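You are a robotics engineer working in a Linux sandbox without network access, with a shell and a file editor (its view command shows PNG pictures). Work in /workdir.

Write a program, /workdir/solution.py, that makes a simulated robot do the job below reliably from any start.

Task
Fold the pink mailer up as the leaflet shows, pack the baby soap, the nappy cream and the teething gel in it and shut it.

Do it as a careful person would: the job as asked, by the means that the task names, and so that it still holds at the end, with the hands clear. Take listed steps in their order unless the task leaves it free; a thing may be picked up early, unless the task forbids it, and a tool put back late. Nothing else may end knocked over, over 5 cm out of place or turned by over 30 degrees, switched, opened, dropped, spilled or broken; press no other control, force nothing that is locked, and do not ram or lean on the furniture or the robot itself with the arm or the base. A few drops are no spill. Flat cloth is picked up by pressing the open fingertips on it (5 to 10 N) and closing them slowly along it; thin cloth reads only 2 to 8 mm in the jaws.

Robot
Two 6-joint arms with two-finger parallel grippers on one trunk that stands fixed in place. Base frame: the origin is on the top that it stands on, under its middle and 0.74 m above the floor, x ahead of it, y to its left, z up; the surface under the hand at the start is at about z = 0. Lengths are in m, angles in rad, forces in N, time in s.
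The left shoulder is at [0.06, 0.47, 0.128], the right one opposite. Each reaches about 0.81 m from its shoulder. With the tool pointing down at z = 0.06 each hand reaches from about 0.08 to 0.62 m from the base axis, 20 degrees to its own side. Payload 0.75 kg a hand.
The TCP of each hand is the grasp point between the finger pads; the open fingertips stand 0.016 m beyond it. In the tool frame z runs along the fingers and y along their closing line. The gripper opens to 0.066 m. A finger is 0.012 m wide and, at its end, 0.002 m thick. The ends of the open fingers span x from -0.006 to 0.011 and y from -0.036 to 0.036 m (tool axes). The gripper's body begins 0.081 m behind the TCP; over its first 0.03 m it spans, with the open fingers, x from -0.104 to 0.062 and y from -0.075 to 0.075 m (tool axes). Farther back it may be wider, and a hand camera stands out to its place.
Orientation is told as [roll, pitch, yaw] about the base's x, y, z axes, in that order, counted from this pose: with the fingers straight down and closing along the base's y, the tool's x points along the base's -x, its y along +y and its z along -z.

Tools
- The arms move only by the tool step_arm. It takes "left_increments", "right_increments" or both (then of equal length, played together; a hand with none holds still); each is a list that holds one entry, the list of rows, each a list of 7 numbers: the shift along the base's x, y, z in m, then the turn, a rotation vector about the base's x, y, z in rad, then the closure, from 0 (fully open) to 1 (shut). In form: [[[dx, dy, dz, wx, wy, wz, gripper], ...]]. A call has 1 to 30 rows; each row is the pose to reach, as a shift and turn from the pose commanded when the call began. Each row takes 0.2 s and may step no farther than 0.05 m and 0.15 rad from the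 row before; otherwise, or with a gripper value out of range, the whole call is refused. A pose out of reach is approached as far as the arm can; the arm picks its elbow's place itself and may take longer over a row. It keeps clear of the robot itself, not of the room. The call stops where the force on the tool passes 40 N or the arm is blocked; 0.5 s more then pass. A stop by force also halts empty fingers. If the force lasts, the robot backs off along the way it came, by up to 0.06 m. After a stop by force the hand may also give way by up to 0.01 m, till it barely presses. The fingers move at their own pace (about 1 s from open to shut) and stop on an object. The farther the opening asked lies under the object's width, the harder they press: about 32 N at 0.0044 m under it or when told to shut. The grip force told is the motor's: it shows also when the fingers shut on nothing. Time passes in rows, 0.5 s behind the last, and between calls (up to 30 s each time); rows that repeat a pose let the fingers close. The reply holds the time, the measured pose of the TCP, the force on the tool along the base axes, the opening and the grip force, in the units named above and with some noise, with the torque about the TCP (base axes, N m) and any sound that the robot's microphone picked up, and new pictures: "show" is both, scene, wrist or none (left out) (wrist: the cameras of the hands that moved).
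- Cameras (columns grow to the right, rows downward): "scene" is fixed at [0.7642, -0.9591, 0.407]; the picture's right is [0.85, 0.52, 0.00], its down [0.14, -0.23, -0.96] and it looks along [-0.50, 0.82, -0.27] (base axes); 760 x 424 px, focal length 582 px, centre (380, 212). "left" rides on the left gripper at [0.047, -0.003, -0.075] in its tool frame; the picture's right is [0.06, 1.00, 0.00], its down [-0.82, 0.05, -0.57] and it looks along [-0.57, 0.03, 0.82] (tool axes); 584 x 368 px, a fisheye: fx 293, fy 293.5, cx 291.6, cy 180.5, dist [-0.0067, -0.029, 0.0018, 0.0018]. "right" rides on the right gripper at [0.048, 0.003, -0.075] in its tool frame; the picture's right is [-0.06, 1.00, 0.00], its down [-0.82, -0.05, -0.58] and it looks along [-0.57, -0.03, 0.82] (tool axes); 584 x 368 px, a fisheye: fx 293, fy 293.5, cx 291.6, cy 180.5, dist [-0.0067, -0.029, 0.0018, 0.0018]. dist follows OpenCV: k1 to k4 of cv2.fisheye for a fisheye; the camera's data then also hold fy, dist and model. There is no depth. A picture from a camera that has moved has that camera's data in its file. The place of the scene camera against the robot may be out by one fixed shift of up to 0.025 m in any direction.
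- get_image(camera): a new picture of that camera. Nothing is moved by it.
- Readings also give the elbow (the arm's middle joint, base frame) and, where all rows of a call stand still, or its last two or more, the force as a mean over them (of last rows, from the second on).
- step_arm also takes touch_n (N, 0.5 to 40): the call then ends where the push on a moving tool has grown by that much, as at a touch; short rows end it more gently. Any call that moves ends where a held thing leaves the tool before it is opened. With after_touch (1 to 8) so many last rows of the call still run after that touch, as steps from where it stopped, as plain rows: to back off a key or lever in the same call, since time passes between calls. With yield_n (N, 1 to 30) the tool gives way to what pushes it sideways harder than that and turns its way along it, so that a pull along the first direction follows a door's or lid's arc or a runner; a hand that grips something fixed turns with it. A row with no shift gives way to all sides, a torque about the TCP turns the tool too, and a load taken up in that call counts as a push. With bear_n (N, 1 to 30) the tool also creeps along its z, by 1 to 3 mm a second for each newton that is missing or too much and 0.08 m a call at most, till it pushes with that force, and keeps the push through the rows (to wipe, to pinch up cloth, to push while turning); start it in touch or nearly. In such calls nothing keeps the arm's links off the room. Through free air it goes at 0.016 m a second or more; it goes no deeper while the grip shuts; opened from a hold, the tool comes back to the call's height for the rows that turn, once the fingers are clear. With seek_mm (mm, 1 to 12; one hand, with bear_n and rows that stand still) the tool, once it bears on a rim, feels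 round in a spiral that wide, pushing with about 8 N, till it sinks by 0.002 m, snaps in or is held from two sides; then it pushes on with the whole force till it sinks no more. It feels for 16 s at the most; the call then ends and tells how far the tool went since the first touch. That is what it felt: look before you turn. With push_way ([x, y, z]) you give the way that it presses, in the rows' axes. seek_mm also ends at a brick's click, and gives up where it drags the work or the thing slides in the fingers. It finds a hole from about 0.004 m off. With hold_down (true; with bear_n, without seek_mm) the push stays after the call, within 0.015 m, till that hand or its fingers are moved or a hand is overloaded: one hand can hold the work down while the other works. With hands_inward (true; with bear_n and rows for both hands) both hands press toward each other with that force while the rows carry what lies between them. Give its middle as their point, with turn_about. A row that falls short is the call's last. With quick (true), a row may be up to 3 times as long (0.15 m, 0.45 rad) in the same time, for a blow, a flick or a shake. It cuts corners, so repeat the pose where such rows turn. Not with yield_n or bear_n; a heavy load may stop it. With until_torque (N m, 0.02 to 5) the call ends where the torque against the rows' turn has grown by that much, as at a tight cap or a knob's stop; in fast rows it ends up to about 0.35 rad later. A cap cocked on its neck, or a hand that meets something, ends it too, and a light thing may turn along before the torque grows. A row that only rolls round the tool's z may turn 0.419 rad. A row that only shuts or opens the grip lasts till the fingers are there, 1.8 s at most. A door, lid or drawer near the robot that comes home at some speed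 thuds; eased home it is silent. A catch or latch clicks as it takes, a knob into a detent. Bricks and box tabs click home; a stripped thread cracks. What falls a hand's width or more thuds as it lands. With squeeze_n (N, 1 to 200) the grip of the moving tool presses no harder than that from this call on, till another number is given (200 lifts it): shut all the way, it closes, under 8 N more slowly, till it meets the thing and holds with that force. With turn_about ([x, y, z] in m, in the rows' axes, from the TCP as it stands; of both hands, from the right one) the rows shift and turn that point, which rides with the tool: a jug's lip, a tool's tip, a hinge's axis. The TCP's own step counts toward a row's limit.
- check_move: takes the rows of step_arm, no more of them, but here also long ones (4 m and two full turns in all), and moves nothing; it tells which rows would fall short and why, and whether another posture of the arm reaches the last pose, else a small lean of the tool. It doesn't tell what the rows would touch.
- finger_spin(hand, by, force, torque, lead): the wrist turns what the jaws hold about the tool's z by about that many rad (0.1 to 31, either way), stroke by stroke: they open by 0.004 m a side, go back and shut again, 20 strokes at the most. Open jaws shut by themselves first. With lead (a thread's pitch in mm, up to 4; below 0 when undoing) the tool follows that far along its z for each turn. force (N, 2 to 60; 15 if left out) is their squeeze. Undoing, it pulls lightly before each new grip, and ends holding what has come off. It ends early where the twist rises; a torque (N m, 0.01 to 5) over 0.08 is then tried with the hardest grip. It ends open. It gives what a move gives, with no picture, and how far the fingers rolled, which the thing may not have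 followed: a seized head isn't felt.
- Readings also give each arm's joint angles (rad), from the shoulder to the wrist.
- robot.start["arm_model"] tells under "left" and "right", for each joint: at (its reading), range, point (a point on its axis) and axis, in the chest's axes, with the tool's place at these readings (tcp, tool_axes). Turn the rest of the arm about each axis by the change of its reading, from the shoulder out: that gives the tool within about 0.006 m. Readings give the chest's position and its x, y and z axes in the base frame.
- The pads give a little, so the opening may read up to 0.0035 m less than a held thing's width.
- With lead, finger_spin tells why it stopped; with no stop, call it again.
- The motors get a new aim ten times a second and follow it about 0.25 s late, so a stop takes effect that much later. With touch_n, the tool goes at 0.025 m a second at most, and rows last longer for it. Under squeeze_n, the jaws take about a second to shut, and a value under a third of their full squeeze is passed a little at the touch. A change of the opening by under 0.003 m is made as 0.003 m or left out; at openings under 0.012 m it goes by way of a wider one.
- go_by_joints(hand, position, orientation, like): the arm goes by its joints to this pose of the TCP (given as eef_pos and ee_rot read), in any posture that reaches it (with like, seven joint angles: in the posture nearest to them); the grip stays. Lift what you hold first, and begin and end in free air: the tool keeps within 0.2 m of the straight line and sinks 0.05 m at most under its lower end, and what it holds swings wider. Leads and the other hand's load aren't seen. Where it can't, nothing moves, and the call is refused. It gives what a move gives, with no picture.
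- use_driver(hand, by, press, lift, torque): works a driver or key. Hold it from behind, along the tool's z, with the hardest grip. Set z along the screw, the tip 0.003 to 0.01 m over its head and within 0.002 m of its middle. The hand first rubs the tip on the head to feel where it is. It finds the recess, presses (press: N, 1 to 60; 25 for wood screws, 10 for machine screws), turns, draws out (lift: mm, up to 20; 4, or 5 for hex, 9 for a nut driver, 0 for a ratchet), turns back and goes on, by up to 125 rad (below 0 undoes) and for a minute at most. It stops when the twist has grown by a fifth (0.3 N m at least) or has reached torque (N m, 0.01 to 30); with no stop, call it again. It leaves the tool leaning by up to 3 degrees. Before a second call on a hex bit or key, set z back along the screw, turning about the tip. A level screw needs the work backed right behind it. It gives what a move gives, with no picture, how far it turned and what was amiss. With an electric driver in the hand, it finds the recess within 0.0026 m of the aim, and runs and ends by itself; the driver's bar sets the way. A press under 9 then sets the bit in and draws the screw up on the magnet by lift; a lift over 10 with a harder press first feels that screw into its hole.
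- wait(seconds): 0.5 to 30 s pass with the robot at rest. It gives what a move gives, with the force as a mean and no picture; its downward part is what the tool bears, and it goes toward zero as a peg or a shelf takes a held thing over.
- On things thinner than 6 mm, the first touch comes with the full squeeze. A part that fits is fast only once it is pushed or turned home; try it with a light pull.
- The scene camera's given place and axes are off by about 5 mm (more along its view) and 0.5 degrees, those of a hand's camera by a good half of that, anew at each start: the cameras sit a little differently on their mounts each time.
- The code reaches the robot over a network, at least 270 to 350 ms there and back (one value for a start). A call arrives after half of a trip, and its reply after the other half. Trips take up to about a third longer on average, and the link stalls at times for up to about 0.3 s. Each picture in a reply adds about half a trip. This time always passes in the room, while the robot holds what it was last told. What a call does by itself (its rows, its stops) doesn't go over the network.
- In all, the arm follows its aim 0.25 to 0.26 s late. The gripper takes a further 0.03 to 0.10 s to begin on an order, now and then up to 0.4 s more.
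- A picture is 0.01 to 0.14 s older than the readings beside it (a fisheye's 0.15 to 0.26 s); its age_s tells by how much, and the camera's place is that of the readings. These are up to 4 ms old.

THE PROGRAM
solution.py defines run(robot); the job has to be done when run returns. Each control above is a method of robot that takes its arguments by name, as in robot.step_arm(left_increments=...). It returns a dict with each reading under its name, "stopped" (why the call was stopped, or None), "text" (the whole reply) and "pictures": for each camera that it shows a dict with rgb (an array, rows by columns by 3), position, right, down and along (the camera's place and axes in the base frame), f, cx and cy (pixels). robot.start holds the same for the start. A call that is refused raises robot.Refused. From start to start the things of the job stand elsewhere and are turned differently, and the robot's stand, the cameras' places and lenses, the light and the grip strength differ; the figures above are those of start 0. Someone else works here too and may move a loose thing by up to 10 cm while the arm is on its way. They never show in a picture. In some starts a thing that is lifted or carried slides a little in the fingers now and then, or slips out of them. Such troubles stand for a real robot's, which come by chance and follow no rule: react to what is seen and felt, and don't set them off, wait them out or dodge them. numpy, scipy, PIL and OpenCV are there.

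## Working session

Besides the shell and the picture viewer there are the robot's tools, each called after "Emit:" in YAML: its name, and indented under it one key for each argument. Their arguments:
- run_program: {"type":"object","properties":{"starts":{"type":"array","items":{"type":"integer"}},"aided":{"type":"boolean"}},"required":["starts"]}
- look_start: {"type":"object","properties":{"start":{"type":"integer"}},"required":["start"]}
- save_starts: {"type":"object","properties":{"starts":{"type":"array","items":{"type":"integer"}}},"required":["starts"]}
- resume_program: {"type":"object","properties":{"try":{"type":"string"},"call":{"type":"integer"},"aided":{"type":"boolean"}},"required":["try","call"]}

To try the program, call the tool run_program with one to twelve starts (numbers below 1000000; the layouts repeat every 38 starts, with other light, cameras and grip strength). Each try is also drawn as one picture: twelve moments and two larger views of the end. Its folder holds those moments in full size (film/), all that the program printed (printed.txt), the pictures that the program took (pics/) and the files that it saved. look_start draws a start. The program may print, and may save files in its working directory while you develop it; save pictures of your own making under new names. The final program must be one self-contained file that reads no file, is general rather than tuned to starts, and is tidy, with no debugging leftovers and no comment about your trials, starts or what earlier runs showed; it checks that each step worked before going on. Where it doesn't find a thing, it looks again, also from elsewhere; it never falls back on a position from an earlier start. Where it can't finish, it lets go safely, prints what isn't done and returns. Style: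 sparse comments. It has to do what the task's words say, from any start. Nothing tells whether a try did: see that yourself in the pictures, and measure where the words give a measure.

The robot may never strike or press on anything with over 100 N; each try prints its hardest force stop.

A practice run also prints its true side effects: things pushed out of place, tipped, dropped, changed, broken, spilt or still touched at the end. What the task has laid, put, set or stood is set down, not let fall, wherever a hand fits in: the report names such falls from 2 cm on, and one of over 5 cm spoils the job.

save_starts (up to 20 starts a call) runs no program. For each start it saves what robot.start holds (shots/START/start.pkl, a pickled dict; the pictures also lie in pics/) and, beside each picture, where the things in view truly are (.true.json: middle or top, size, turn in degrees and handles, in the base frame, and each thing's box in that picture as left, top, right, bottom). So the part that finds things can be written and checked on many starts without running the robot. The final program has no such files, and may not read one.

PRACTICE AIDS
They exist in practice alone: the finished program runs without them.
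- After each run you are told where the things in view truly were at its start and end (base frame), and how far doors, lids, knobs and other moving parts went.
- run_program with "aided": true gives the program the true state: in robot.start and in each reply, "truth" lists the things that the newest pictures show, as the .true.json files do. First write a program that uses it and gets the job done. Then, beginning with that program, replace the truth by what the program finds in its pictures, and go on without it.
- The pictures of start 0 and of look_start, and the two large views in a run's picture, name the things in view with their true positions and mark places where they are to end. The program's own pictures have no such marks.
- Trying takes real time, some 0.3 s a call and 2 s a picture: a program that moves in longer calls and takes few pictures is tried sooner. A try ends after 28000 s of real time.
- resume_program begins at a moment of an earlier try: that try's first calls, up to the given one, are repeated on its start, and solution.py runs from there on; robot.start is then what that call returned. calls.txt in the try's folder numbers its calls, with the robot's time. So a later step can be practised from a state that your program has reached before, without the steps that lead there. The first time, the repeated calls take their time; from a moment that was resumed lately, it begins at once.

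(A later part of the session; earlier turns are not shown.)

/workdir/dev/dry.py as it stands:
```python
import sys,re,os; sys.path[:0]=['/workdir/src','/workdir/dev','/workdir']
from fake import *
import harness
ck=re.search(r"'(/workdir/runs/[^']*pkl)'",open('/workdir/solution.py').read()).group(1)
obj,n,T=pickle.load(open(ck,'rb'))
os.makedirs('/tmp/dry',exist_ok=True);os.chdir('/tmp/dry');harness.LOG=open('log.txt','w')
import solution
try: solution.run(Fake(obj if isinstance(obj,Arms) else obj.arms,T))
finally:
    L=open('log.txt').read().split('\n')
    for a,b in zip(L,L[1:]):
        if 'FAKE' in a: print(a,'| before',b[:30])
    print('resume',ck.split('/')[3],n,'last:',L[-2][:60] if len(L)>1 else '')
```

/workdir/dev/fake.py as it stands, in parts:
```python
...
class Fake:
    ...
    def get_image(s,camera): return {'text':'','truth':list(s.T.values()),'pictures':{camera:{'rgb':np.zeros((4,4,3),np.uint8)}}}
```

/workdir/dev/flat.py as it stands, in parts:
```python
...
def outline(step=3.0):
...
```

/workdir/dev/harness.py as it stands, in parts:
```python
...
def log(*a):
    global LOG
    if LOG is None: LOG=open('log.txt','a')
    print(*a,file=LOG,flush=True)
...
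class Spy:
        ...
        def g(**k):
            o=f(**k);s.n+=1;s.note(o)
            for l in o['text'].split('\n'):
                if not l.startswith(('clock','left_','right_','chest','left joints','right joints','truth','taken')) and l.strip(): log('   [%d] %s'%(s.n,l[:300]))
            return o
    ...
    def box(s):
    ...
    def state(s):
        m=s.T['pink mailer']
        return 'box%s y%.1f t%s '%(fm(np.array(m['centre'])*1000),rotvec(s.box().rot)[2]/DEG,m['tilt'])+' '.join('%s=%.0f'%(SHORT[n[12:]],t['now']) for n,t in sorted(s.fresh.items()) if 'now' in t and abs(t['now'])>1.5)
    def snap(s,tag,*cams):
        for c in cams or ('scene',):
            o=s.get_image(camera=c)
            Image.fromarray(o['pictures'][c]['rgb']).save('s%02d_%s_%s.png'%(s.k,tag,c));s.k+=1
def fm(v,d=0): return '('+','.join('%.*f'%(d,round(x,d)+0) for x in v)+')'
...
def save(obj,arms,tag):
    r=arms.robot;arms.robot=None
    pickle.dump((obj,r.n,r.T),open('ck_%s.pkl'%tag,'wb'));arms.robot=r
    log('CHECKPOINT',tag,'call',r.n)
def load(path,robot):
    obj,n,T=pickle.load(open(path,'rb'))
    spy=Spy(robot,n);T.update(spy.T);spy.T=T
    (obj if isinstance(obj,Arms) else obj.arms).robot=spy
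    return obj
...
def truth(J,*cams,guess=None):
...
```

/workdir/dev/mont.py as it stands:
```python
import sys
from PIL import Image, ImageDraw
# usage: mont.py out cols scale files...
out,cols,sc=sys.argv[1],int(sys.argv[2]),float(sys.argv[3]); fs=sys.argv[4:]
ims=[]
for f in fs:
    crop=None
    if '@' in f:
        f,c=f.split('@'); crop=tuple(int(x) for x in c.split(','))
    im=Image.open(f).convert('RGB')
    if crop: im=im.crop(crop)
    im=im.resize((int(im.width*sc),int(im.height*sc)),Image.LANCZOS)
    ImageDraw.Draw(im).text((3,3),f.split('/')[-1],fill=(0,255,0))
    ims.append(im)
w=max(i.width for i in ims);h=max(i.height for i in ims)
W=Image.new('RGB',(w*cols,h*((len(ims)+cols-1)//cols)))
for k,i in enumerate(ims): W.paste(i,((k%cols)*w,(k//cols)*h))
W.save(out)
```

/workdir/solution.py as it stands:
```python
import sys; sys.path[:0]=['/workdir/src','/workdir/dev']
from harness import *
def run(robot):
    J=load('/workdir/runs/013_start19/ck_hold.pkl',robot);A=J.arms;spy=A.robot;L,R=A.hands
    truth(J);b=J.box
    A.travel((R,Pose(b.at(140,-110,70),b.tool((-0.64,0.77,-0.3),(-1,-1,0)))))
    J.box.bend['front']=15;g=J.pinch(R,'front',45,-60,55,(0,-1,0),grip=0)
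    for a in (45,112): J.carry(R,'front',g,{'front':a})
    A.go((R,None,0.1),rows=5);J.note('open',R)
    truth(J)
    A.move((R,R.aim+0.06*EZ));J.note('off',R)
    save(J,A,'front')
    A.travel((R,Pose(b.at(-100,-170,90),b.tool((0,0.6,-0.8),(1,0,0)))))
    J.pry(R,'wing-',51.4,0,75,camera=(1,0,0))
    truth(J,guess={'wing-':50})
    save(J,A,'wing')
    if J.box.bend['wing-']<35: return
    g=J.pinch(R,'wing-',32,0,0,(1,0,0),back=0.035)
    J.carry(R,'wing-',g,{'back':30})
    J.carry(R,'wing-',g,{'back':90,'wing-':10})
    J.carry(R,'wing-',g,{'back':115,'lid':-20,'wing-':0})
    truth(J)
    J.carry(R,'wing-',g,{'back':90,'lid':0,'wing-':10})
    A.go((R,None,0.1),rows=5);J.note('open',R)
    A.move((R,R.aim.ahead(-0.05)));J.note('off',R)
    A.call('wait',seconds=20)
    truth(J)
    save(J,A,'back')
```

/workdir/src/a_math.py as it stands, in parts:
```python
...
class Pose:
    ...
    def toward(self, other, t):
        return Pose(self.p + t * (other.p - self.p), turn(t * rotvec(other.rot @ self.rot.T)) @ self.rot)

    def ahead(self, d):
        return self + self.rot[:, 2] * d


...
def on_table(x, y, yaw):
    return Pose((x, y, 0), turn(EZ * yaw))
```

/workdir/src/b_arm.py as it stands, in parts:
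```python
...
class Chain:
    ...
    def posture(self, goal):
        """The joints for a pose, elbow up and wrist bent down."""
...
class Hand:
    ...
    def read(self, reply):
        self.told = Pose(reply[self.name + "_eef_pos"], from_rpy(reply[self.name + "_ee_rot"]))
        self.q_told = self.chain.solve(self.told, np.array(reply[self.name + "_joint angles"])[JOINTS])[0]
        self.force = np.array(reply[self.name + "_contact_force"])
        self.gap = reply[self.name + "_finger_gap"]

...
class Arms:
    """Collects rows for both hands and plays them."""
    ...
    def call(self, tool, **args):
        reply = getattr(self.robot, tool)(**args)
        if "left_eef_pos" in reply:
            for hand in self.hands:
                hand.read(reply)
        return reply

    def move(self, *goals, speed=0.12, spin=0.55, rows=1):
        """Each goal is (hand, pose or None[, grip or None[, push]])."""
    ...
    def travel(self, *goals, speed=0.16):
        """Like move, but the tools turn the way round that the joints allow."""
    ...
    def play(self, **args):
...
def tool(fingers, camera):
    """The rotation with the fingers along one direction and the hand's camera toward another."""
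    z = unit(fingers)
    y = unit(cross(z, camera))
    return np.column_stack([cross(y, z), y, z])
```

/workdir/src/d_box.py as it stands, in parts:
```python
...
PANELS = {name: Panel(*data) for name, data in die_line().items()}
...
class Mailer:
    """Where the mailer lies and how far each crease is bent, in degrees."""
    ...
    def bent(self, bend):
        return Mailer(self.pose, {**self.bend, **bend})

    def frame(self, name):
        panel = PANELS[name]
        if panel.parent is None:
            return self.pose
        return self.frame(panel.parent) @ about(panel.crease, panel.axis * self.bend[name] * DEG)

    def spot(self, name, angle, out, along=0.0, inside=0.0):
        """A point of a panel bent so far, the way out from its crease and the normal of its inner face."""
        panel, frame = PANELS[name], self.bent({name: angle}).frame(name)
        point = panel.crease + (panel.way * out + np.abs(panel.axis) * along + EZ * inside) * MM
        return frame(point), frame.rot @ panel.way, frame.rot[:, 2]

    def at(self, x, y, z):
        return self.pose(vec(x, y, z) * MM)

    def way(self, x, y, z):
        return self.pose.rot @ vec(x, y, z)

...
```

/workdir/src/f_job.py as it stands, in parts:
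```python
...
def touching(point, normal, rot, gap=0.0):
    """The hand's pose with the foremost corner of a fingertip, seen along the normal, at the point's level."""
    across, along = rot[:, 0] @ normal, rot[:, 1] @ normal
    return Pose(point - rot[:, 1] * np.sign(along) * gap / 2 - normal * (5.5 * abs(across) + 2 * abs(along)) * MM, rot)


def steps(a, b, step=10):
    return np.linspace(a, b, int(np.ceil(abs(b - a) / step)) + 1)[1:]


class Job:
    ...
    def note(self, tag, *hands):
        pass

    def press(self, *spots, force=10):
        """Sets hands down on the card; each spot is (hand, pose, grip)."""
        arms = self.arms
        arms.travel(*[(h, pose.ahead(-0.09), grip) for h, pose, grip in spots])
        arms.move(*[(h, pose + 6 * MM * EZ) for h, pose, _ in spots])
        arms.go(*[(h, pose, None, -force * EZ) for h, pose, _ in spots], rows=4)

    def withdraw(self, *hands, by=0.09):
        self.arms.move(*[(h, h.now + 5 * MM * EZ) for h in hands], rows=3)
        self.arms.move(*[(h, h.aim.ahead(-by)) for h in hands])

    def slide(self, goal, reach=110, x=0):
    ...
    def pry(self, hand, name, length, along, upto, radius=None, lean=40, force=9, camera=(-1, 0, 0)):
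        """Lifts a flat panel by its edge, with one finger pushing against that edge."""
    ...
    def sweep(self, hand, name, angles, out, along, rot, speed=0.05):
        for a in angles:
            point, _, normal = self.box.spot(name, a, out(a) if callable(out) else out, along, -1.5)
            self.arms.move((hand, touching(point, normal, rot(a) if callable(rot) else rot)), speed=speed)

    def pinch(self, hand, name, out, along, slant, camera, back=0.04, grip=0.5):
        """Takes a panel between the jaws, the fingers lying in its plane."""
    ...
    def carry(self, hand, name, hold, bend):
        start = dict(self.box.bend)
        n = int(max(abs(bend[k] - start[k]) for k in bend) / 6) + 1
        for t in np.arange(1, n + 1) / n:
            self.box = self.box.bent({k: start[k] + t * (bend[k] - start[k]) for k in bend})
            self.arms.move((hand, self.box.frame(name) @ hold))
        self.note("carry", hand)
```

```bash
cd /workdir && python3 - <<'E'
import sys; sys.path[:0]=['/workdir/src','/workdir/dev']
from harness import *
J,n,T=pickle.load(open('/workdir/runs/013_start19/ck_hold.pkl','rb'))
for h,name in ((J.right,'wing-'),(J.left,'wing+')):
  for y in (-0.078,-0.1):
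    for cam in (1,-1):
        b=Mailer(on_table(0.315,y,0),{name:50})
        p,w,nn=b.spot(name,50,32);g=b.frame(name).inv()@Pose(p,tool(-w,(cam,0,0)))
        print(h.name,y,cam,end=' ')
        for bend in ({},{'back':45,name:35},{'back':90,name:10},{'back':115,'lid':-20,name:0}):
            q,e=h.chain.posture(b.bent(bend).frame(name)@g@TIP.inv());print(fm(q,1),'!'*int(e>1e-3),end='')
        print()
E
```

```text
right -0.078 1 (1.1,-0.2,2.8,1.6,0.3,2.7) (0.5,0.0,2.5,1.3,1.2,-3.0) !(0.2,0.2,2.5,1.6,1.5,-2.7) (0.2,0.2,2.5,1.8,1.5,-2.7) 
right -0.078 -1 (1.1,-0.2,2.8,1.6,0.3,-0.4) (0.5,0.0,2.5,1.3,1.2,0.0) (0.2,0.3,2.5,1.6,1.5,0.4) (0.2,0.3,2.5,1.8,1.5,0.4) 
right -0.1 1 (1.1,-0.3,2.8,1.5,0.3,2.8) (0.4,-0.1,2.6,1.2,1.3,3.0) !(0.2,0.2,2.5,1.6,1.6,-2.7) (0.2,0.2,2.5,1.7,1.5,-2.7) 
right -0.1 -1 (1.0,-0.3,2.8,1.5,0.3,-0.4) (0.4,0.0,2.5,1.2,1.3,0.0) (0.2,0.3,2.5,1.6,1.6,0.4) (0.2,0.3,2.5,1.7,1.5,0.4) 
left -0.078 1 (1.3,0.2,2.2,1.2,0.1,-3.0) (0.9,0.2,2.2,1.6,1.0,-3.0) (0.7,0.4,2.2,2.1,1.3,-2.7) (0.7,0.4,2.2,2.2,1.2,-2.7) 
left -0.078 -1 (1.3,0.2,2.2,1.2,0.2,0.1) (0.9,0.2,2.1,1.6,1.0,0.2) (0.7,0.4,2.2,2.1,1.3,0.5) (0.7,0.4,2.2,2.3,1.2,0.5) 
left -0.1 1 (1.4,0.2,2.2,1.0,0.2,-2.8) (0.9,0.3,2.1,1.6,0.9,-2.9) (0.8,0.4,2.1,2.1,1.2,-2.6) (0.8,0.4,2.2,2.3,1.2,-2.6) 
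left -0.1 -1 (1.3,0.2,2.2,1.1,0.2,0.3) (0.9,0.3,2.1,1.6,1.0,0.2) (0.8,0.4,2.1,2.1,1.3,0.5) (0.8,0.4,2.2,2.3,1.2,0.5) 
```

```bash
cd /workdir && python3 - <<'E'
s=open('solution.py').read()
s=s.replace("b.tool((0,0.6,-0.8),(1,0,0))","b.tool((0,0.6,-0.8),(-1,0,0))").replace("75,camera=(1,0,0)","80,camera=(-1,0,0)").replace("32,0,0,(1,0,0),back","34,-3,8,(-1,0,0),back").replace("'wing-':50","'wing-':55")
open('solution.py','w').write(s)
E
python3 dev/dry.py 2>&1 | tail -4
```

```text
FAKE fast/singular right 0.02 0.07 (1.28,-0.28,2.72,0.52,0.07,0.77) | before FAKE fast/singular right 0.02 
FAKE fast/singular right 0.02 0.08 (1.28,-0.30,2.74,0.52,0.08,0.77) | before FAKE fast/singular right 0 0.0
FAKE fast/singular right 0 0.08 (1.28,-0.30,2.74,0.52,0.08,0.77) | before [49] pinch r@(-191,-106,29) e(
resume 013_start19 26 last: CHECKPOINT back call 56
```

```bash
cd /workdir && cat > dev/geo.py <<'E'
"""Rough gripper shape for clearance checks."""
import sys; sys.path[:0]=['/workdir/src','/workdir/dev']
from d_box import *
def blk(x,y,z,st=8):
    g=np.stack(np.meshgrid(*[np.linspace(a,b,max(2,int((b-a)/st)+1)) for a,b in (x,y,z)],indexing='ij'),-1).reshape(-1,3)
    return g[((g==g.min(0))|(g==g.max(0))).any(1)]
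BODY={'rail':blk((-26,15),(-75,75),(-113,-85)),'fish':blk((37,58),(-12,12),(-108,-88)),'bulk':blk((-118,-60),(-22,22),(-150,-110)),'motor':blk((-30,30),(-35,35),(-216,-113),12)}
def shape(gap,skip=0):
    P=[]
    for d in np.arange(skip,86,3.):
        t=np.interp(d,[0,20,40,65,85],[2,9,17,26,28]);a=np.interp(d,[0,60,85],[-5.5,-31,-26]);b=np.interp(d,[0,60,85],[5.5,24,15])
        for s in (1,-1): P+=[(a,s*(gap/2+1),-d),(b,s*(gap/2+1),-d),(a,s*(gap/2+t*.6),-d),(b,s*(gap/2+t*.6),-d),((a+b)/2,s*(gap/2+t),-d)]
    return {'finger':np.array(P),**BODY}
def clear(pose,gap,box=None,skip=0,ignore=()):
    out={}
    for k,P in shape(gap,skip).items():
        W=pose(P*MM);m=W[:,0]<0.375
        out[k,'table']=W[m,2].min()*1000 if m.any() else 99
        out[k,'pole']=np.hypot(W[:,0],W[:,1]).min()*1000-50
        if box:
            for n,pan in PANELS.items():
                if n in ignore: continue
                Q=box.frame(n).inv()(W)*1000;o=(pan.outline[:,:2]*1000).astype(np.float32)
                near=np.where((abs(Q[:,2]-1.5)<30)&(Q[:,:2]>o.min(0)-30).all(1)&(Q[:,:2]<o.max(0)+30).all(1))[0]
                d=[np.hypot(max(0,-cv2.pointPolygonTest(o,(float(Q[i,0]),float(Q[i,1])),True)),max(0,abs(Q[i,2]-1.5)-3)) for i in near]
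                if d: out[k,n]=min(d)
    return out
def worst(c,lim=12): return ' '.join('%s/%s=%.0f'%(*k,v) for k,v in sorted(c.items(),key=lambda x:x[1])[:4] if v<lim)
E
python3 - <<'E'
import sys; sys.path[:0]=['/workdir/src','/workdir/dev']
from harness import *
from geo import *
J,n,T=pickle.load(open('/workdir/runs/013_start19/ck_hold.pkl','rb'))
h,name=J.right,'wing-'
for pose in ((0.315,-0.1,0),(0.305,-0.085,12)):
  for cam in (1,-1):
    for sl in (-25,-10,5):
        b=Mailer(on_table(*pose[:2],pose[2]*DEG),{name:55})
        p,w,nn=b.spot(name,55,34,-3);f=-w*np.cos(sl*DEG)+b.way(1,0,0)*np.sin(sl*DEG);g=b.frame(name).inv()@Pose(p,tool(f,b.way(cam,0,0)))
        print(pose,cam,sl,end=' ')
        for bend in ({},{'back':45,name:35},{'back':90,name:10},{'back':115,'lid':-20,name:0}):
            P=b.bent(bend).frame(name)@g
            q,e=h.chain.posture(P@TIP.inv());print(fm(q[3:],1),'!'*int(e>1e-3),worst(clear(P,3),20),end='')
        print()
E
```

```text
(0.315, -0.1, 0) 1 -25 (1.0,0.9,3.0)  (1.2,1.7,2.9)  (1.7,2.0,-3.0) ! motor/table=14(1.9,2.0,-3.0)  motor/table=5
(0.315, -0.1, 0) 1 -10 (1.1,0.6,3.0) ! (1.2,1.5,3.0) ! (1.6,1.7,-2.9)  (1.8,1.7,-2.8)  
(0.315, -0.1, 0) 1 5 (0.7,0.1,-2.5)  (1.2,1.2,-3.0) ! (1.5,1.5,-2.6)  (1.7,1.4,-2.6)  
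(0.315, -0.1, 0) -1 -25 (1.0,0.9,-0.2)  (1.2,1.7,-0.2)  bulk/table=7(1.7,2.0,0.1)  bulk/table=-38 motor/table=14(1.9,2.0,0.1)  bulk/table=-46 motor/table=5
(0.315, -0.1, 0) -1 -10 (1.1,0.6,0.0)  (1.2,1.5,-0.1)  (1.6,1.7,0.3)  bulk/table=-10(1.8,1.7,0.3)  bulk/table=-18
(0.315, -0.1, 0) -1 5 (0.8,0.2,0.5)  (1.2,1.2,0.1)  (1.5,1.5,0.5)  (1.7,1.4,0.5)  bulk/table=17
(0.305, -0.085, 12) 1 -25 (0.8,1.1,2.9)  (1.0,1.8,3.0)  (1.6,2.0,-2.9)  motor/table=14(1.7,2.0,-2.8)  motor/table=5
(0.305, -0.085, 12) 1 -10 (0.9,0.8,2.9)  (1.0,1.6,3.0) ! (1.5,1.8,-2.7)  (1.6,1.7,-2.7)  
(0.305, -0.085, 12) 1 5 (1.1,0.4,3.0)  (1.1,1.4,-3.0) ! (1.4,1.6,-2.6)  (1.5,1.5,-2.5)  
(0.305, -0.085, 12) -1 -25 (0.8,1.1,-0.3)  (1.0,1.8,-0.2)  bulk/table=7(1.6,2.0,0.3)  bulk/table=-38 motor/table=14(1.7,2.0,0.3)  bulk/table=-46 motor/table=5
(0.305, -0.085, 12) -1 -10 (0.9,0.8,-0.3)  (1.0,1.6,-0.1)  (1.5,1.8,0.4)  bulk/table=-10(1.6,1.7,0.4)  bulk/table=-18
(0.305, -0.085, 12) -1 5 (1.1,0.5,-0.2)  (1.1,1.4,0.0)  (1.4,1.6,0.6)  (1.5,1.5,0.6)  bulk/table=17
```

```bash
cd /workdir && python3 - <<'E'
s=open('solution.py').read()
s=s.replace("""    J=load('/workdir/runs/013_start19/ck_hold.pkl',robot);A=J.arms;spy=A.robot;L,R=A.hands
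    truth(J);b=J.box
""","""    A=load('/workdir/runs/005_start19/ck_cal.pkl',robot);spy=A.robot;L,R=A.hands
    J=Job.__new__(Job);J.arms=A;J.left,J.right=L,R
    truth(J)
    for k in range(2):
        J.slide(on_table(0.303,-0.09,12*DEG),x=-15);truth(J)
    b=J.box
    J.press((L,touching(b.at(0,180,3),-EZ,b.tool((0,-0.4,-1),(0,1,0))),0.2),force=10)
    J.note('hold',L);save(J,A,'hold')
""").replace("34,-3,8,","34,-3,5,").replace("45,-60,55,(0,-1,0),grip=0","45,-60,60,(0,-1,0),grip=0,back=0.05").replace("b.at(140,-110,70),b.tool((-0.64,0.77,-0.3)","b.at(125,-110,70),b.tool((-0.5,0.86,-0.3)")
open('solution.py','w').write(s)
E
python3 dev/dry.py 2>&1 | tail -4
```

```text
resume 005_start19 16 last: CHECKPOINT back call 54
```

Emit:
resume_program:
  try: "005_start19"
  call: 16
  aided: true

```text
start 19: the program ran to its end; ended at 92 s after 29 calls; force stops 0; side effects: gift box right inner is still touched; picture: runs/014_start19/film.png
truly, at the start (base frame, m): pink mailer middle [0.192, -0.014, 0.002], turned 110.0 degrees; baby soap middle [0.185, 0.296, 0.014], turned 98.0 degrees; pink mailer inside top [0.189, -0.015, 0.003], turned 110.0 degrees; nappy cream middle [0.104, 0.284, 0.014], turned 98.0 degrees; teething gel middle [0.025, 0.273, 0.013], turned 98.0 degrees; pink mailer front wall middle [0.274, 0.016, 0.002], turned to 0.0 degrees (shut 90.0, open 0.0); pink mailer left front ear middle [0.314, -0.097, 0.002], turned to -0.0 degrees (shut 90.0, open 0.0); pink mailer right front ear middle [0.232, 0.128, 0.002], turned to -0.0 degrees (shut 90.0, open 0.0); pink mailer left outer wall middle [0.237, -0.135, 0.002], turned to -0.0 degrees (shut 90.0, open 0.0); pink mailer left wall top middle [0.248, -0.167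, 0.002], turned to 0.0 degrees (shut 90.0, open 0.0); pink mailer right outer wall middle [0.148, 0.107, 0.002], turned to -0.0 degrees (shut 90.0, open 0.0); pink mailer back wall middle [0.111, -0.044, 0.002], turned to -0.0 degrees (shut 90.0, open 0.0); pink mailer left inner wall middle [0.26, -0.198, 0.002], turned to 0.0 degrees (shut 90.0, open 0.0); pink mailer right wall top middle [0.137, 0.139, 0.002], turned to 0.0 degrees (shut 90.0, open 0.0); pink mailer left back ear middle [0.153, -0.156, 0.002], turned to 0.0 degrees (shut 90.0, open 0.0); pink mailer right back ear middle [0.071, 0.069, 0.002], turned to 0.0 degrees (shut 90.0, open 0.0)
truly, at the end (base frame, m): pink mailer middle [0.292, -0.097, 0.002], turned 100.0 degrees; baby soap middle [0.185, 0.296, 0.014], turned 98.0 degrees; pink mailer inside top [0.289, -0.097, 0.003], turned 100.0 degrees; nappy cream middle [0.104, 0.284, 0.014], turned 98.0 degrees; teething gel middle [0.025, 0.273, 0.013], turned 98.0 degrees; pink mailer right inner wall middle [0.258, 0.097, 0.001], turned to 0.6 degrees (shut 90.0, open 0.0); pink mailer right wall top middle [0.264, 0.064, 0.002], turned to -0.5 degrees (shut 90.0, open 0.0); pink mailer right outer wall middle [0.27, 0.03, 0.002], turned to -0.1 degrees (shut 90.0, open 0.0); pink mailer left lid wing middle [0.141, -0.234, 0.002], turned to -0.0 degrees (shut 90.0, open 0.0); pink mailer right front ear middle [0.344, 0.034, 0.025], turned to 0.0 degrees (shut 90.0, open 0.0); pink mailer right back ear middle [0.187, 0.007, 0.002], turned to 0.2 degrees (shut 90.0, open 0.0); pink mailer left back ear middle [0.229, -0.23, 0.002], turned to 0.5 degrees (shut 90.0, open 0.0); pink mailer lid middle [0.123, -0.126, 0.002], turned to 0.1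 degrees (shut 90.0, open 0.0); pink mailer tuck flap middle [0.042, -0.141, 0.002], turned to 0.0 degrees (shut 90.0, open 0.0); pink mailer back wall middle [0.207, -0.112, 0.002], turned to -0.1 degrees (shut 90.0, open 0.0); pink mailer right lid wing middle [0.103, -0.019, 0.002], turned to 0.4 degrees (shut 90.0, open 0.0)
truly, parts that move: pink mailer front wall turns from 90 (shut) to 0 (open) degrees: 0 at the start, 0 to 110 on the way, 54.2 at the end; pink mailer left front ear turns from 90 (shut) to 0 (open) degrees: -0 at the start, -0 to 0.1 on the way, 0.1 at the end; pink mailer right front ear turns from 90 (shut) to 0 (open) degrees: -0 at the start, -0 to 0.1 on the way, 0 at the end; pink mailer left outer wall turns from 90 (shut) to 0 (open) degrees: -0 at the start, -0.2 to 0.6 on the way, -0.1 at the end; pink mailer left wall top turns from 90 (shut) to 0 (open) degrees: 0 at the start, 0 to 0.2 on the way, 0.2 at the end; pink mailer right outer wall turns from 90 (shut) to 0 (open) degrees: -0 at the start, -2.3 to 0.1 on the way, -0.1 at the end; pink mailer back wall turns from 90 (shut) to 0 (open) degrees: -0 at the start, -0.1 to -0 on the way, -0.1 at the end; pink mailer left inner wall turns from 90 (shut) to 0 (open) degrees: 0 at the start, 0 to 0.1 on the way, 0.1 at the end
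```

```bash
cd /workdir && cat > dev/show.sh <<'E'
#!/bin/bash
# show.sh cols scale lastN
cd /workdir; D=$(ls -d runs/* | tail -1); cat $D/log.txt; tail -1 $D/calls.txt; echo $D; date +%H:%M
ls $D/s[0-9]*.png >/dev/null 2>&1 && python3 dev/mont.py /tmp/a.png ${1:-3} ${2:-0.7} $(ls $D/s[0-9]*.png | tail -${3:-6} | sed "s/\$/${4}/")
E
bash dev/show.sh 2 0.8 4
```

```text
[17] truth box(192,-14,2) y20.0 t0 
[18] slide0 l@(-14,112,4) e(1.2,2.6,-1.4) F(1,6,17) g0.0 | r@(-16,-111,5) e(-1.4,-1.0,-0.6) F(-2,-4,17) g0.0 | box(192,-14,2) y20.0 t0 
[19] slide1 l@(-3,99,4) e(-0.9,0.3,-1.3) F(-3,5,6) g0.0 | r@(-14,-120,5) e(0.8,1.1,0.0) F(-3,2,9) g0.0 | box(293,-80,2) y15.5 t0 
[21] truth box(294,-80,2) y15.5 t0 
[22] slide0 l@(-14,113,4) e(1.8,2.6,-1.5) F(0,7,14) g0.0 | r@(-16,-109,5) e(-1.0,0.2,-0.1) F(-2,-1,16) g0.0 | box(294,-80,2) y15.3 t0 
[23] slide1 l@(-12,111,4) e(-1.3,-0.2,-1.3) F(-3,5,6) g0.0 | r@(-17,-110,5) e(-1.5,-1.5,0.2) F(1,3,4) g0.0 | box(301,-92,2) y13.2 t0 
[25] truth box(301,-92,2) y12.7 t0 
[26] hold l@(-1,182,4) e(-0.8,1.2,-0.7) F(-1,5,21) g52.5 | box(301,-93,2) y12.7 t0 
CHECKPOINT hold call 26
[31] pinch r@(98,-60,14) e(-0.5,0.4,1.2) F(4,1,0) g2.4 | box(302,-93,5) y13.2 t0 F=12 o+=-2
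[32] carry r@(89,-59,33) e(-0.5,-0.4,-0.7) F(5,1,-2) g2.4 | box(301,-94,3) y12.5 t0 F=41
[33] carry r@(40,-59,44) e(-0.8,-0.5,1.0) F(4,2,-2) g2.2 | box(301,-94,2) y12.5 t1 F=110 o+=-2
[34] open r@(45,-59,43) e(-1.4,-1.6,-0.5) F(3,1,-2) g59.4 | box(297,-95,3) y11.2 t1 F=79
[35] truth box(297,-95,3) y11.2 t1 F=79
[36] off r@(44,-56,104) e(-2.6,0.6,0.3) F(1,1,-2) g59.0 | box(297,-95,2) y11.4 t0 F=54
CHECKPOINT front call 36
[41] pry r@(-176,-126,13) e(1.2,1.2,1.2) F(-2,-5,-1) g33.4 | box(293,-96,2) y10.0 t0 
[42] pry15 r@(-177,-122,28) e(-0.9,3.2,3.6) F(0,-1,-1) g32.8 | box(292,-97,2) y10.0 t0 
[43] pry80 r@(-181,-90,56) e(-3.1,-4.6,-4.8) F(-2,-1,0) g32.8 | box(292,-97,2) y10.2 t0 
[44] pried r@(-177,-90,76) e(-0.1,-1.6,0.8) F(0,0,-2) g32.8 | box(292,-97,2) y10.0 t0 
[45] truth box(292,-97,2) y10.0 t0 
CHECKPOINT wing call 45
45 91.3 s get_image
runs/014_start19
08:58
```

View /tmp/a.png

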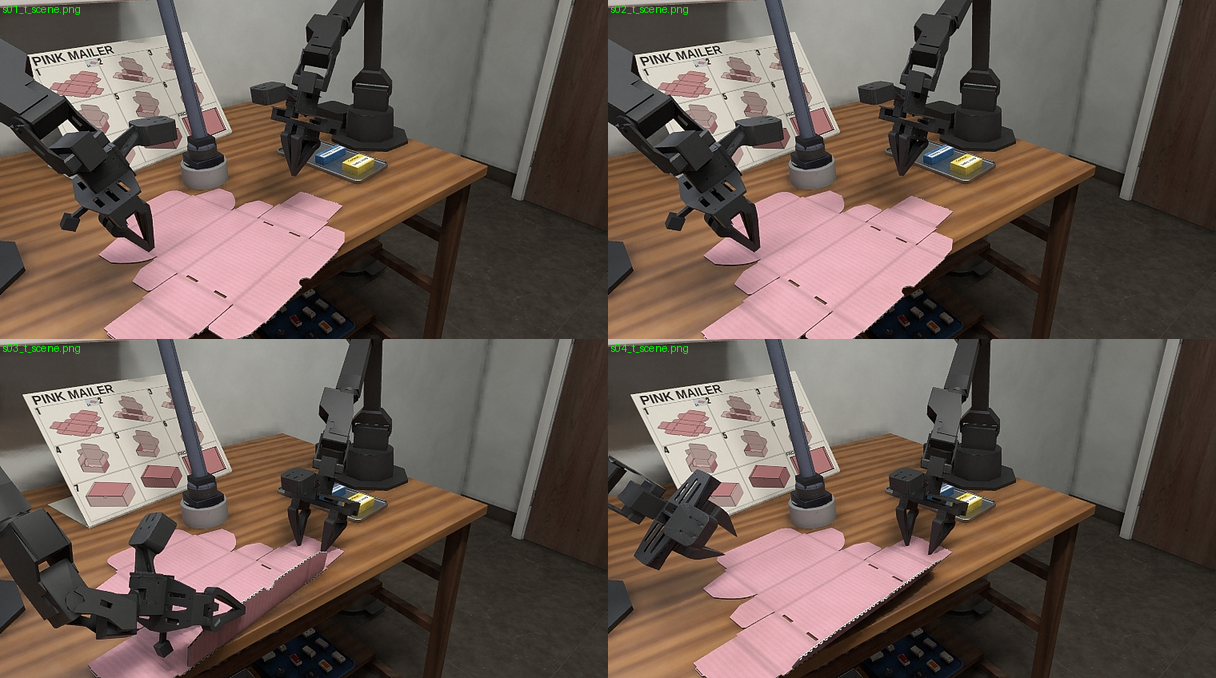

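```bash
cd /workdir && cat > solution.py <<'E'
import sys; sys.path[:0]=['/workdir/src','/workdir/dev']
from harness import *
def run(robot):
    J=load('/workdir/runs/014_start19/ck_front.pkl',robot);A=J.arms;spy=A.robot;L,R=A.hands
    truth(J);b=J.box
    J.withdraw(L)
    J.press((L,touching(b.at(-45,70,3),-EZ,b.tool((0.2,-0.6,-1),(1,0,0))),1),force=10)
    def rot(a): return b.tool((-0.6,0.75,np.interp(a,[60,150],[-0.25,-1.2])),(0,-0.3,-1))
    def ang(tag):
        A.play();spy.get_image(camera='left')
        log(tag,spy.state())
    A.travel((R,Pose(b.at(120,-70,90),rot(50)),1));A.move((R,Pose(b.at(120,-60,30),rot(50))))
    for top,w in ((110,0),(110,0),(110,20),(130,0),(150,0),(165,0),(165,20)):
        J.sweep(R,'front',steps(35,top),50,-50,rot,speed=0.1)
        ang('top%d'%top)
        if w: A.call('wait',seconds=w)
        J.sweep(R,'front',steps(top,35),50,-50,rot,speed=0.1)
        ang('rel')
        if w: A.call('wait',seconds=30);ang('later')
    spy.snap('e','scene','left')
    save(J,A,'front')
E
python3 dev/dry.py 2>&1 | tail -4
```

```text
resume 014_start19 36 last: CHECKPOINT front call 74
```

Emit:
resume_program:
  try: "014_start19"
  call: 36
  aided: true

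```text
start 19: the program ran to its end; ended at 238 s after 39 calls; force stops 0; side effects: gift box is still touched; picture: runs/015_start19/film.png
truly, at the start (base frame, m): pink mailer middle [0.192, -0.014, 0.002], turned 110.0 degrees; baby soap middle [0.185, 0.296, 0.014], turned 98.0 degrees; pink mailer inside top [0.189, -0.015, 0.003], turned 110.0 degrees; nappy cream middle [0.104, 0.284, 0.014], turned 98.0 degrees; teething gel middle [0.025, 0.273, 0.013], turned 98.0 degrees; pink mailer front wall middle [0.274, 0.016, 0.002], turned to 0.0 degrees (shut 90.0, open 0.0); pink mailer left front ear middle [0.314, -0.097, 0.002], turned to -0.0 degrees (shut 90.0, open 0.0); pink mailer right front ear middle [0.232, 0.128, 0.002], turned to -0.0 degrees (shut 90.0, open 0.0); pink mailer left outer wall middle [0.237, -0.135, 0.002], turned to -0.0 degrees (shut 90.0, open 0.0); pink mailer left wall top middle [0.248, -0.167, 0.002], turned to 0.0 degrees (shut 90.0, open 0.0); pink mailer right outer wall middle [0.148, 0.107, 0.002], turned to -0.0 degrees (shut 90.0, open 0.0); pink mailer back wall middle [0.111, -0.044, 0.002], turned to -0.0 degrees (shut 90.0, open 0.0); pink mailer left inner wall middle [0.26, -0.198, 0.002], turned to 0.0 degrees (shut 90.0, open 0.0); pink mailer right wall top middle [0.137, 0.139, 0.002], turned to 0.0 degrees (shut 90.0, open 0.0); pink mailer left back ear middle [0.153, -0.156, 0.002], turned to 0.0 degrees (shut 90.0, open 0.0); pink mailer right back ear middle [0.071, 0.069, 0.002], turned to 0.0 degrees (shut 90.0, open 0.0)
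truly, at the end (base frame, m): pink mailer middle [0.253, -0.12, 0.002], turned 74.0 degrees; baby soap middle [0.185, 0.296, 0.014], turned 98.0 degrees; pink mailer inside top [0.249, -0.119, 0.003], turned 74.0 degrees; nappy cream middle [0.104, 0.284, 0.014], turned 98.0 degrees; teething gel middle [0.025, 0.273, 0.013], turned 98.0 degrees; pink mailer right back ear middle [0.204, 0.019, 0.002], turned to 0.2 degrees (shut 90.0, open 0.0); pink mailer right outer wall middle [0.288, 0.004, 0.002], turned to 0.0 degrees (shut 90.0, open 0.0); pink mailer back wall middle [0.169, -0.096, 0.002], turned to 0.0 degrees (shut 90.0, open 0.0); pink mailer front wall middle [0.327, -0.141, 0.023], turned to 46.4 degrees (shut 90.0, open 0.0); pink mailer right wall top middle [0.298, 0.037, 0.002], turned to -0.1 degrees (shut 90.0, open 0.0); pink mailer right front ear middle [0.36, -0.026, 0.023], turned to 0.0 degrees (shut 90.0, open 0.0); pink mailer right lid wing middle [0.117, 0.033, 0.002], turned to 0.4 degrees (shut 90.0, open 0.0); pink mailer right inner wall middle [0.307, 0.069, 0.002], turned to 0.1 degrees (shut 90.0, open 0.0); pink mailer lid middle [0.087, -0.072, 0.002], turned to -0.0 degrees (shut 90.0, open 0.0); pink mailer left front ear middle [0.294, -0.256, 0.023], turned to 0.0 degrees (shut 90.0, open 0.0); pink mailer left back ear middle [0.138, -0.211, 0.002], turned to 0.4 degrees (shut 90.0, open 0.0)
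truly, parts that move: pink mailer front wall turns from 90 (shut) to 0 (open) degrees: 0 at the start, 0 to 110 on the way, 46.4 at the end; pink mailer left front ear turns from 90 (shut) to 0 (open) degrees: -0 at the start, -0 to 0.1 on the way, 0 at the end; pink mailer right front ear turns from 90 (shut) to 0 (open) degrees: -0 at the start, -0 to 0.1 on the way, 0 at the end; pink mailer left outer wall turns from 90 (shut) to 0 (open) degrees: -0 at the start, -0.2 to 0.6 on the way, 0.5 at the end; pink mailer left wall top turns from 90 (shut) to 0 (open) degrees: 0 at the start, 0 to 0.2 on the way, 0.2 at the end; pink mailer right outer wall turns from 90 (shut) to 0 (open) degrees: -0 at the start, -2.3 to 0.2 on the way, 0 at the end; pink mailer back wall turns from 90 (shut) to 0 (open) degrees: -0 at the start, -0.1 to 0.2 on the way, 0 at the end; pink mailer left inner wall turns from 90 (shut) to 0 (open) degrees: 0 at the start, 0 to 0.1 on the way, 0.1 at the end
```

```bash
cd /workdir && bash dev/show.sh 2 0.8 2
```

```text
[37] truth box(297,-95,2) y11.4 t0 F=54
top110 box(292,-99,2) y8.5 t0 F=97
rel box(292,-99,2) y8.2 t0 F=54
top110 box(291,-100,2) y7.2 t0 F=94
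rel box(291,-100,2) y7.2 t0 F=54
top110 box(290,-101,2) y6.3 t0 F=92
rel box(288,-102,2) y5.6 t0 F=54
later box(289,-102,2) y5.6 t0 F=54
top130 box(282,-107,2) y1.1 t0 F=96
rel box(282,-107,2) y1.1 t0 F=54
top150 box(272,-113,2) y-5.0 t0 F=93
rel box(271,-113,2) y-5.3 t0 F=54
top165 box(264,-117,2) y-9.7 t0 F=86
rel box(264,-117,2) y-9.8 t0 F=54
top165 box(249,-121,2) y-17.8 t0 F=36
rel box(253,-119,2) y-15.8 t0 F=46
later box(253,-120,2) y-16.0 t0 F=46
CHECKPOINT front call 75
75 237.3 s get_image
runs/015_start19
09:04
```

```bash
cd /workdir && cat > solution.py <<'E'
import sys; sys.path[:0]=['/workdir/src','/workdir/dev']
from harness import *
def run(robot):
    J=load('/workdir/runs/014_start19/ck_front.pkl',robot);A=J.arms;spy=A.robot;L,R=A.hands
    truth(J);b=J.box
    J.withdraw(L)
    J.press((L,touching(b.at(-42,45,3),-EZ,b.tool((0.5,0,-1),(1,0,0))),0),force=12)
    def rot(a): return b.tool((-0.6,0.6,np.interp(a,[60,150],[-0.25,-1.2])),(0,-0.3,-1))
    def ang(tag):
        A.play();spy.get_image(camera='left')
        log(tag,spy.state(),fm(R.force))
    A.travel((R,Pose(b.at(110,-70,90),rot(50)),1));A.move((R,Pose(b.at(110,-60,30),rot(50))))
    for top,w in ((110,0),(110,20),(130,0),(150,0),(165,0),(165,20)):
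        J.sweep(R,'front',steps(40,top),50,-20,rot,speed=0.1)
        ang('top%d'%top)
        if top in(130,150): spy.snap('e')
        if w: A.call('wait',seconds=w)
        J.sweep(R,'front',steps(top,40),50,-20,rot,speed=0.1)
        ang('rel');J.box.pose=spy.box() if type(robot).__name__!='Fake' else J.box.pose
    save(J,A,'front')
E
python3 dev/dry.py 2>&1 | tail -4
```

```text
resume 014_start19 36 last: CHECKPOINT front call 66
```

Emit:
resume_program:
  try: "014_start19"
  call: 36
  aided: true

```text
start 19: the program ran to its end; ended at 169 s after 31 calls; force stops 0; side effects: gift box is still touched; picture: runs/016_start19/film.png
truly, at the start (base frame, m): pink mailer middle [0.192, -0.014, 0.002], turned 110.0 degrees; baby soap middle [0.185, 0.296, 0.014], turned 98.0 degrees; pink mailer inside top [0.189, -0.015, 0.003], turned 110.0 degrees; nappy cream middle [0.104, 0.284, 0.014], turned 98.0 degrees; teething gel middle [0.025, 0.273, 0.013], turned 98.0 degrees; pink mailer front wall middle [0.274, 0.016, 0.002], turned to 0.0 degrees (shut 90.0, open 0.0); pink mailer left front ear middle [0.314, -0.097, 0.002], turned to -0.0 degrees (shut 90.0, open 0.0); pink mailer right front ear middle [0.232, 0.128, 0.002], turned to -0.0 degrees (shut 90.0, open 0.0); pink mailer left outer wall middle [0.237, -0.135, 0.002], turned to -0.0 degrees (shut 90.0, open 0.0); pink mailer left wall top middle [0.248, -0.167, 0.002], turned to 0.0 degrees (shut 90.0, open 0.0); pink mailer right outer wall middle [0.148, 0.107, 0.002], turned to -0.0 degrees (shut 90.0, open 0.0); pink mailer back wall middle [0.111, -0.044, 0.002], turned to -0.0 degrees (shut 90.0, open 0.0); pink mailer left inner wall middle [0.26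, -0.198, 0.002], turned to 0.0 degrees (shut 90.0, open 0.0); pink mailer right wall top middle [0.137, 0.139, 0.002], turned to 0.0 degrees (shut 90.0, open 0.0); pink mailer left back ear middle [0.153, -0.156, 0.002], turned to 0.0 degrees (shut 90.0, open 0.0); pink mailer right back ear middle [0.071, 0.069, 0.002], turned to 0.0 degrees (shut 90.0, open 0.0)
truly, at the end (base frame, m): pink mailer middle [0.296, -0.095, 0.002], turned 101.0 degrees; baby soap middle [0.185, 0.296, 0.014], turned 98.0 degrees; pink mailer inside top [0.292, -0.095, 0.003], turned 101.0 degrees; nappy cream middle [0.104, 0.284, 0.014], turned 98.0 degrees; teething gel middle [0.025, 0.273, 0.013], turned 98.0 degrees; pink mailer front wall middle [0.35, -0.084, 0.032], turned to 94.0 degrees (shut 90.0, open 0.0); pink mailer back wall middle [0.211, -0.112, 0.002], turned to 0.0 degrees (shut 90.0, open 0.0); pink mailer right back ear middle [0.189, 0.006, 0.002], turned to 0.2 degrees (shut 90.0, open 0.0); pink mailer right outer wall middle [0.271, 0.032, 0.002], turned to 0.0 degrees (shut 90.0, open 0.0); pink mailer left front ear middle [0.387, -0.194, 0.032], turned to -36.8 degrees (shut 90.0, open 0.0); pink mailer right wall top middle [0.265, 0.065, 0.002], turned to -0.1 degrees (shut 90.0, open 0.0); pink mailer lid middle [0.127, -0.128, 0.002], turned to 0.0 degrees (shut 90.0, open 0.0); pink mailer right front ear middle [0.342, 0.032, 0.032], turned to -36.8 degrees (shut 90.0, open 0.0); pink mailer right lid wing middle [0.105, -0.021, 0.002], turned to 0.4 degrees (shut 90.0, open 0.0); pink mailer left outer wall middle [0.322, -0.221, 0.002], turned to 0.0 degrees (shut 90.0, open 0.0); pink mailer right inner wall middle [0.258, 0.098, 0.002], turned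 to 0.2 degrees (shut 90.0, open 0.0)
truly, parts that move: pink mailer front wall turns from 90 (shut) to 0 (open) degrees: 0 at the start, 0 to 157.4 on the way, 94 at the end; pink mailer left front ear turns from 90 (shut) to 0 (open) degrees: -0 at the start, -66.7 to 0.1 on the way, -36.8 at the end; pink mailer right front ear turns from 90 (shut) to 0 (open) degrees: -0 at the start, -66.7 to 0.1 on the way, -36.8 at the end; pink mailer left outer wall turns from 90 (shut) to 0 (open) degrees: -0 at the start, -0.1 to -0 on the way, 0 at the end; pink mailer left wall top turns from 90 (shut) to 0 (open) degrees: 0 at the start, 0 to 0.2 on the way, 0.2 at the end; pink mailer right outer wall turns from 90 (shut) to 0 (open) degrees: -0 at the start, -0.2 to 0.1 on the way, 0 at the end; pink mailer back wall turns from 90 (shut) to 0 (open) degrees: -0 at the start, -0.1 to 0.1 on the way, 0 at the end; pink mailer left inner wall turns from 90 (shut) to 0 (open) degrees: 0 at the start, 0 to 0.1 on the way, 0.1 at the end
```

```bash
cd /workdir && bash dev/show.sh 2 0.9 2
```

```text
[37] truth box(297,-95,2) y11.3 t0 F=54
top110 box(297,-94,2) y11.4 t0 F=104 (6,3,-1)
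rel box(297,-94,2) y11.4 t0 F=56 (-5,-2,2)
top110 box(297,-94,2) y11.3 t0 F=104 (5,2,1)
rel box(296,-94,2) y11.4 t0 F=58 (-5,-1,1)
top130 box(296,-95,2) y11.4 t0 F=122 (6,2,2)
rel box(296,-95,2) y11.4 t0 F=66 (-4,-3,1)
top150 box(296,-95,2) y11.3 t0 F=136 fe-=-3 fe+=-3 (6,3,4)
rel box(296,-95,2) y11.3 t0 F=75 (-5,-2,0)
top165 box(296,-95,2) y11.3 t0 F=144 fe-=-17 fe+=-17 (4,-1,18)
rel box(296,-95,2) y11.3 t0 F=80 fe-=-8 fe+=-8 (-4,-2,1)
top165 box(296,-95,2) y11.3 t0 F=146 fe-=-25 fe+=-25 (3,-3,18)
rel box(296,-95,2) y11.3 t0 F=94 fe-=-37 fe+=-37 (-4,-2,2)
CHECKPOINT front call 67
67 169.0 s get_image
runs/016_start19
09:08
```

View /tmp/a.png

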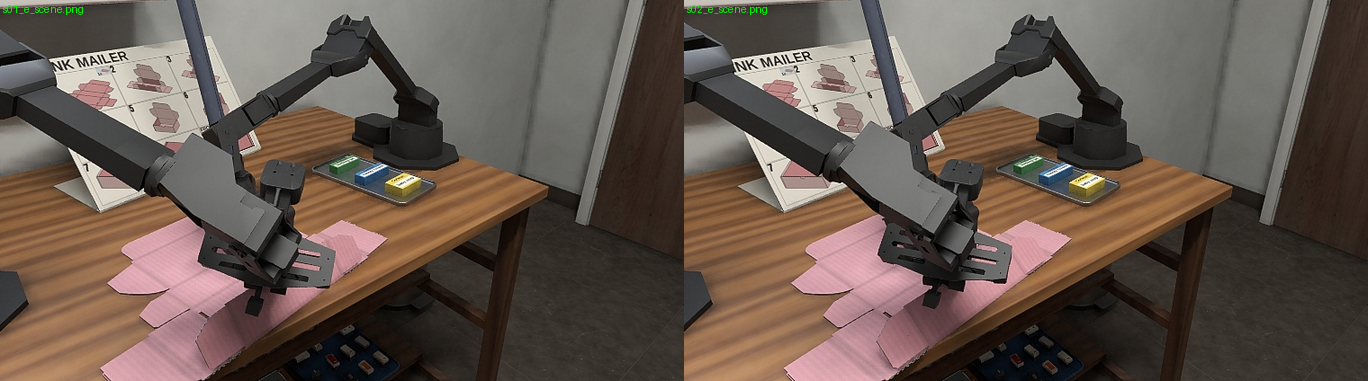

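```bash
cd /workdir && cat > solution.py <<'E'
import sys; sys.path[:0]=['/workdir/src','/workdir/dev']
from harness import *
def run(robot):
    J=load('/workdir/runs/014_start19/ck_hold.pkl',robot);A=J.arms;spy=A.robot;L,R=A.hands
    truth(J);b=J.box
    J.withdraw(L)
    J.press((L,touching(b.at(-165,60,3),-EZ,b.tool((-0.15,-0.4,-1),(-0.3,1,0))),0.2),force=12)
    A.travel((R,Pose(b.at(-100,-170,90),b.tool((0,0.6,-0.8),(-1,0,0)))))
    J.pry(R,'wing-',51.4,8,90,camera=(-1,0,0))
    truth(J,guess={'wing-':50});b=J.box
    save(J,A,'wing')
    if J.box.bend['wing-']<30: return
    J.withdraw(L)
    J.press((L,touching(b.at(0,190,3),-EZ,b.tool((0,-0.5,-1),(0,1,0))),0),force=12)
    truth(J);J.box.bend['wing-']=55
    g=J.pinch(R,'wing-',34,-3,5,(-1,0,0),back=0.035)
    J.carry(R,'wing-',g,{'back':30})
    J.carry(R,'wing-',g,{'back':90,'wing-':0})
    J.carry(R,'wing-',g,{'back':150,'wing-':-45})
    A.call('wait',seconds=4)
    spy.snap('a');J.note('held',R,L)
    J.carry(R,'wing-',g,{'back':90,'wing-':0})
    J.carry(R,'wing-',g,{'wing-':15})
    A.go((R,None,0.1),rows=5);J.note('open',R)
    A.move((R,R.aim.ahead(-0.05)));J.note('off',R)
    A.call('wait',seconds=5)
    truth(J)
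    save(J,A,'back')
E
python3 - <<'E'
s=open('dev/dry.py').read()
s=s.replace("import solution\n","""import solution,geo
_m=Arms.move;seen=set()
def move(self,*g,**k):
    a={h:h.aim for h in self.hands};_m(self,*g,**k)
    for t in (0.5,1):
        P={h:a[h].toward(h.aim,t) for h in self.hands}
        W=[P[h](np.vstack(list(geo.shape(66*(1-h.grip)).values()))[::2]*MM) for h in self.hands]
        from scipy.spatial import cKDTree
        d=cKDTree(W[0]).query(W[1])[0].min()*1000
        if d<20: log('FAKE hands %.0f'%d)
        for h,*_ in g:
            w=geo.worst(geo.clear(P[h],66*(1-h.grip),skip=30),5)
            if w: log('FAKE',h.name,w)
Arms.move=move
""").replace("""    for a,b in zip(L,L[1:]):
        if 'FAKE' in a: print(a,'| before',b[:30])
""","""    out={};pend=[]
    for a in L:
        if 'FAKE' in a: pend.append(a)
        elif pend:
            for p in {re.sub(r'[-0-9.]','',p):p for p in pend}.values(): print(p,'| before',a[:16])
            pend=[]
""")
open('dev/dry.py','w').write(s)
E
python3 dev/dry.py 2>&1 | tail -8
```

```text
resume 014_start19 26 last: CHECKPOINT back call 51
```

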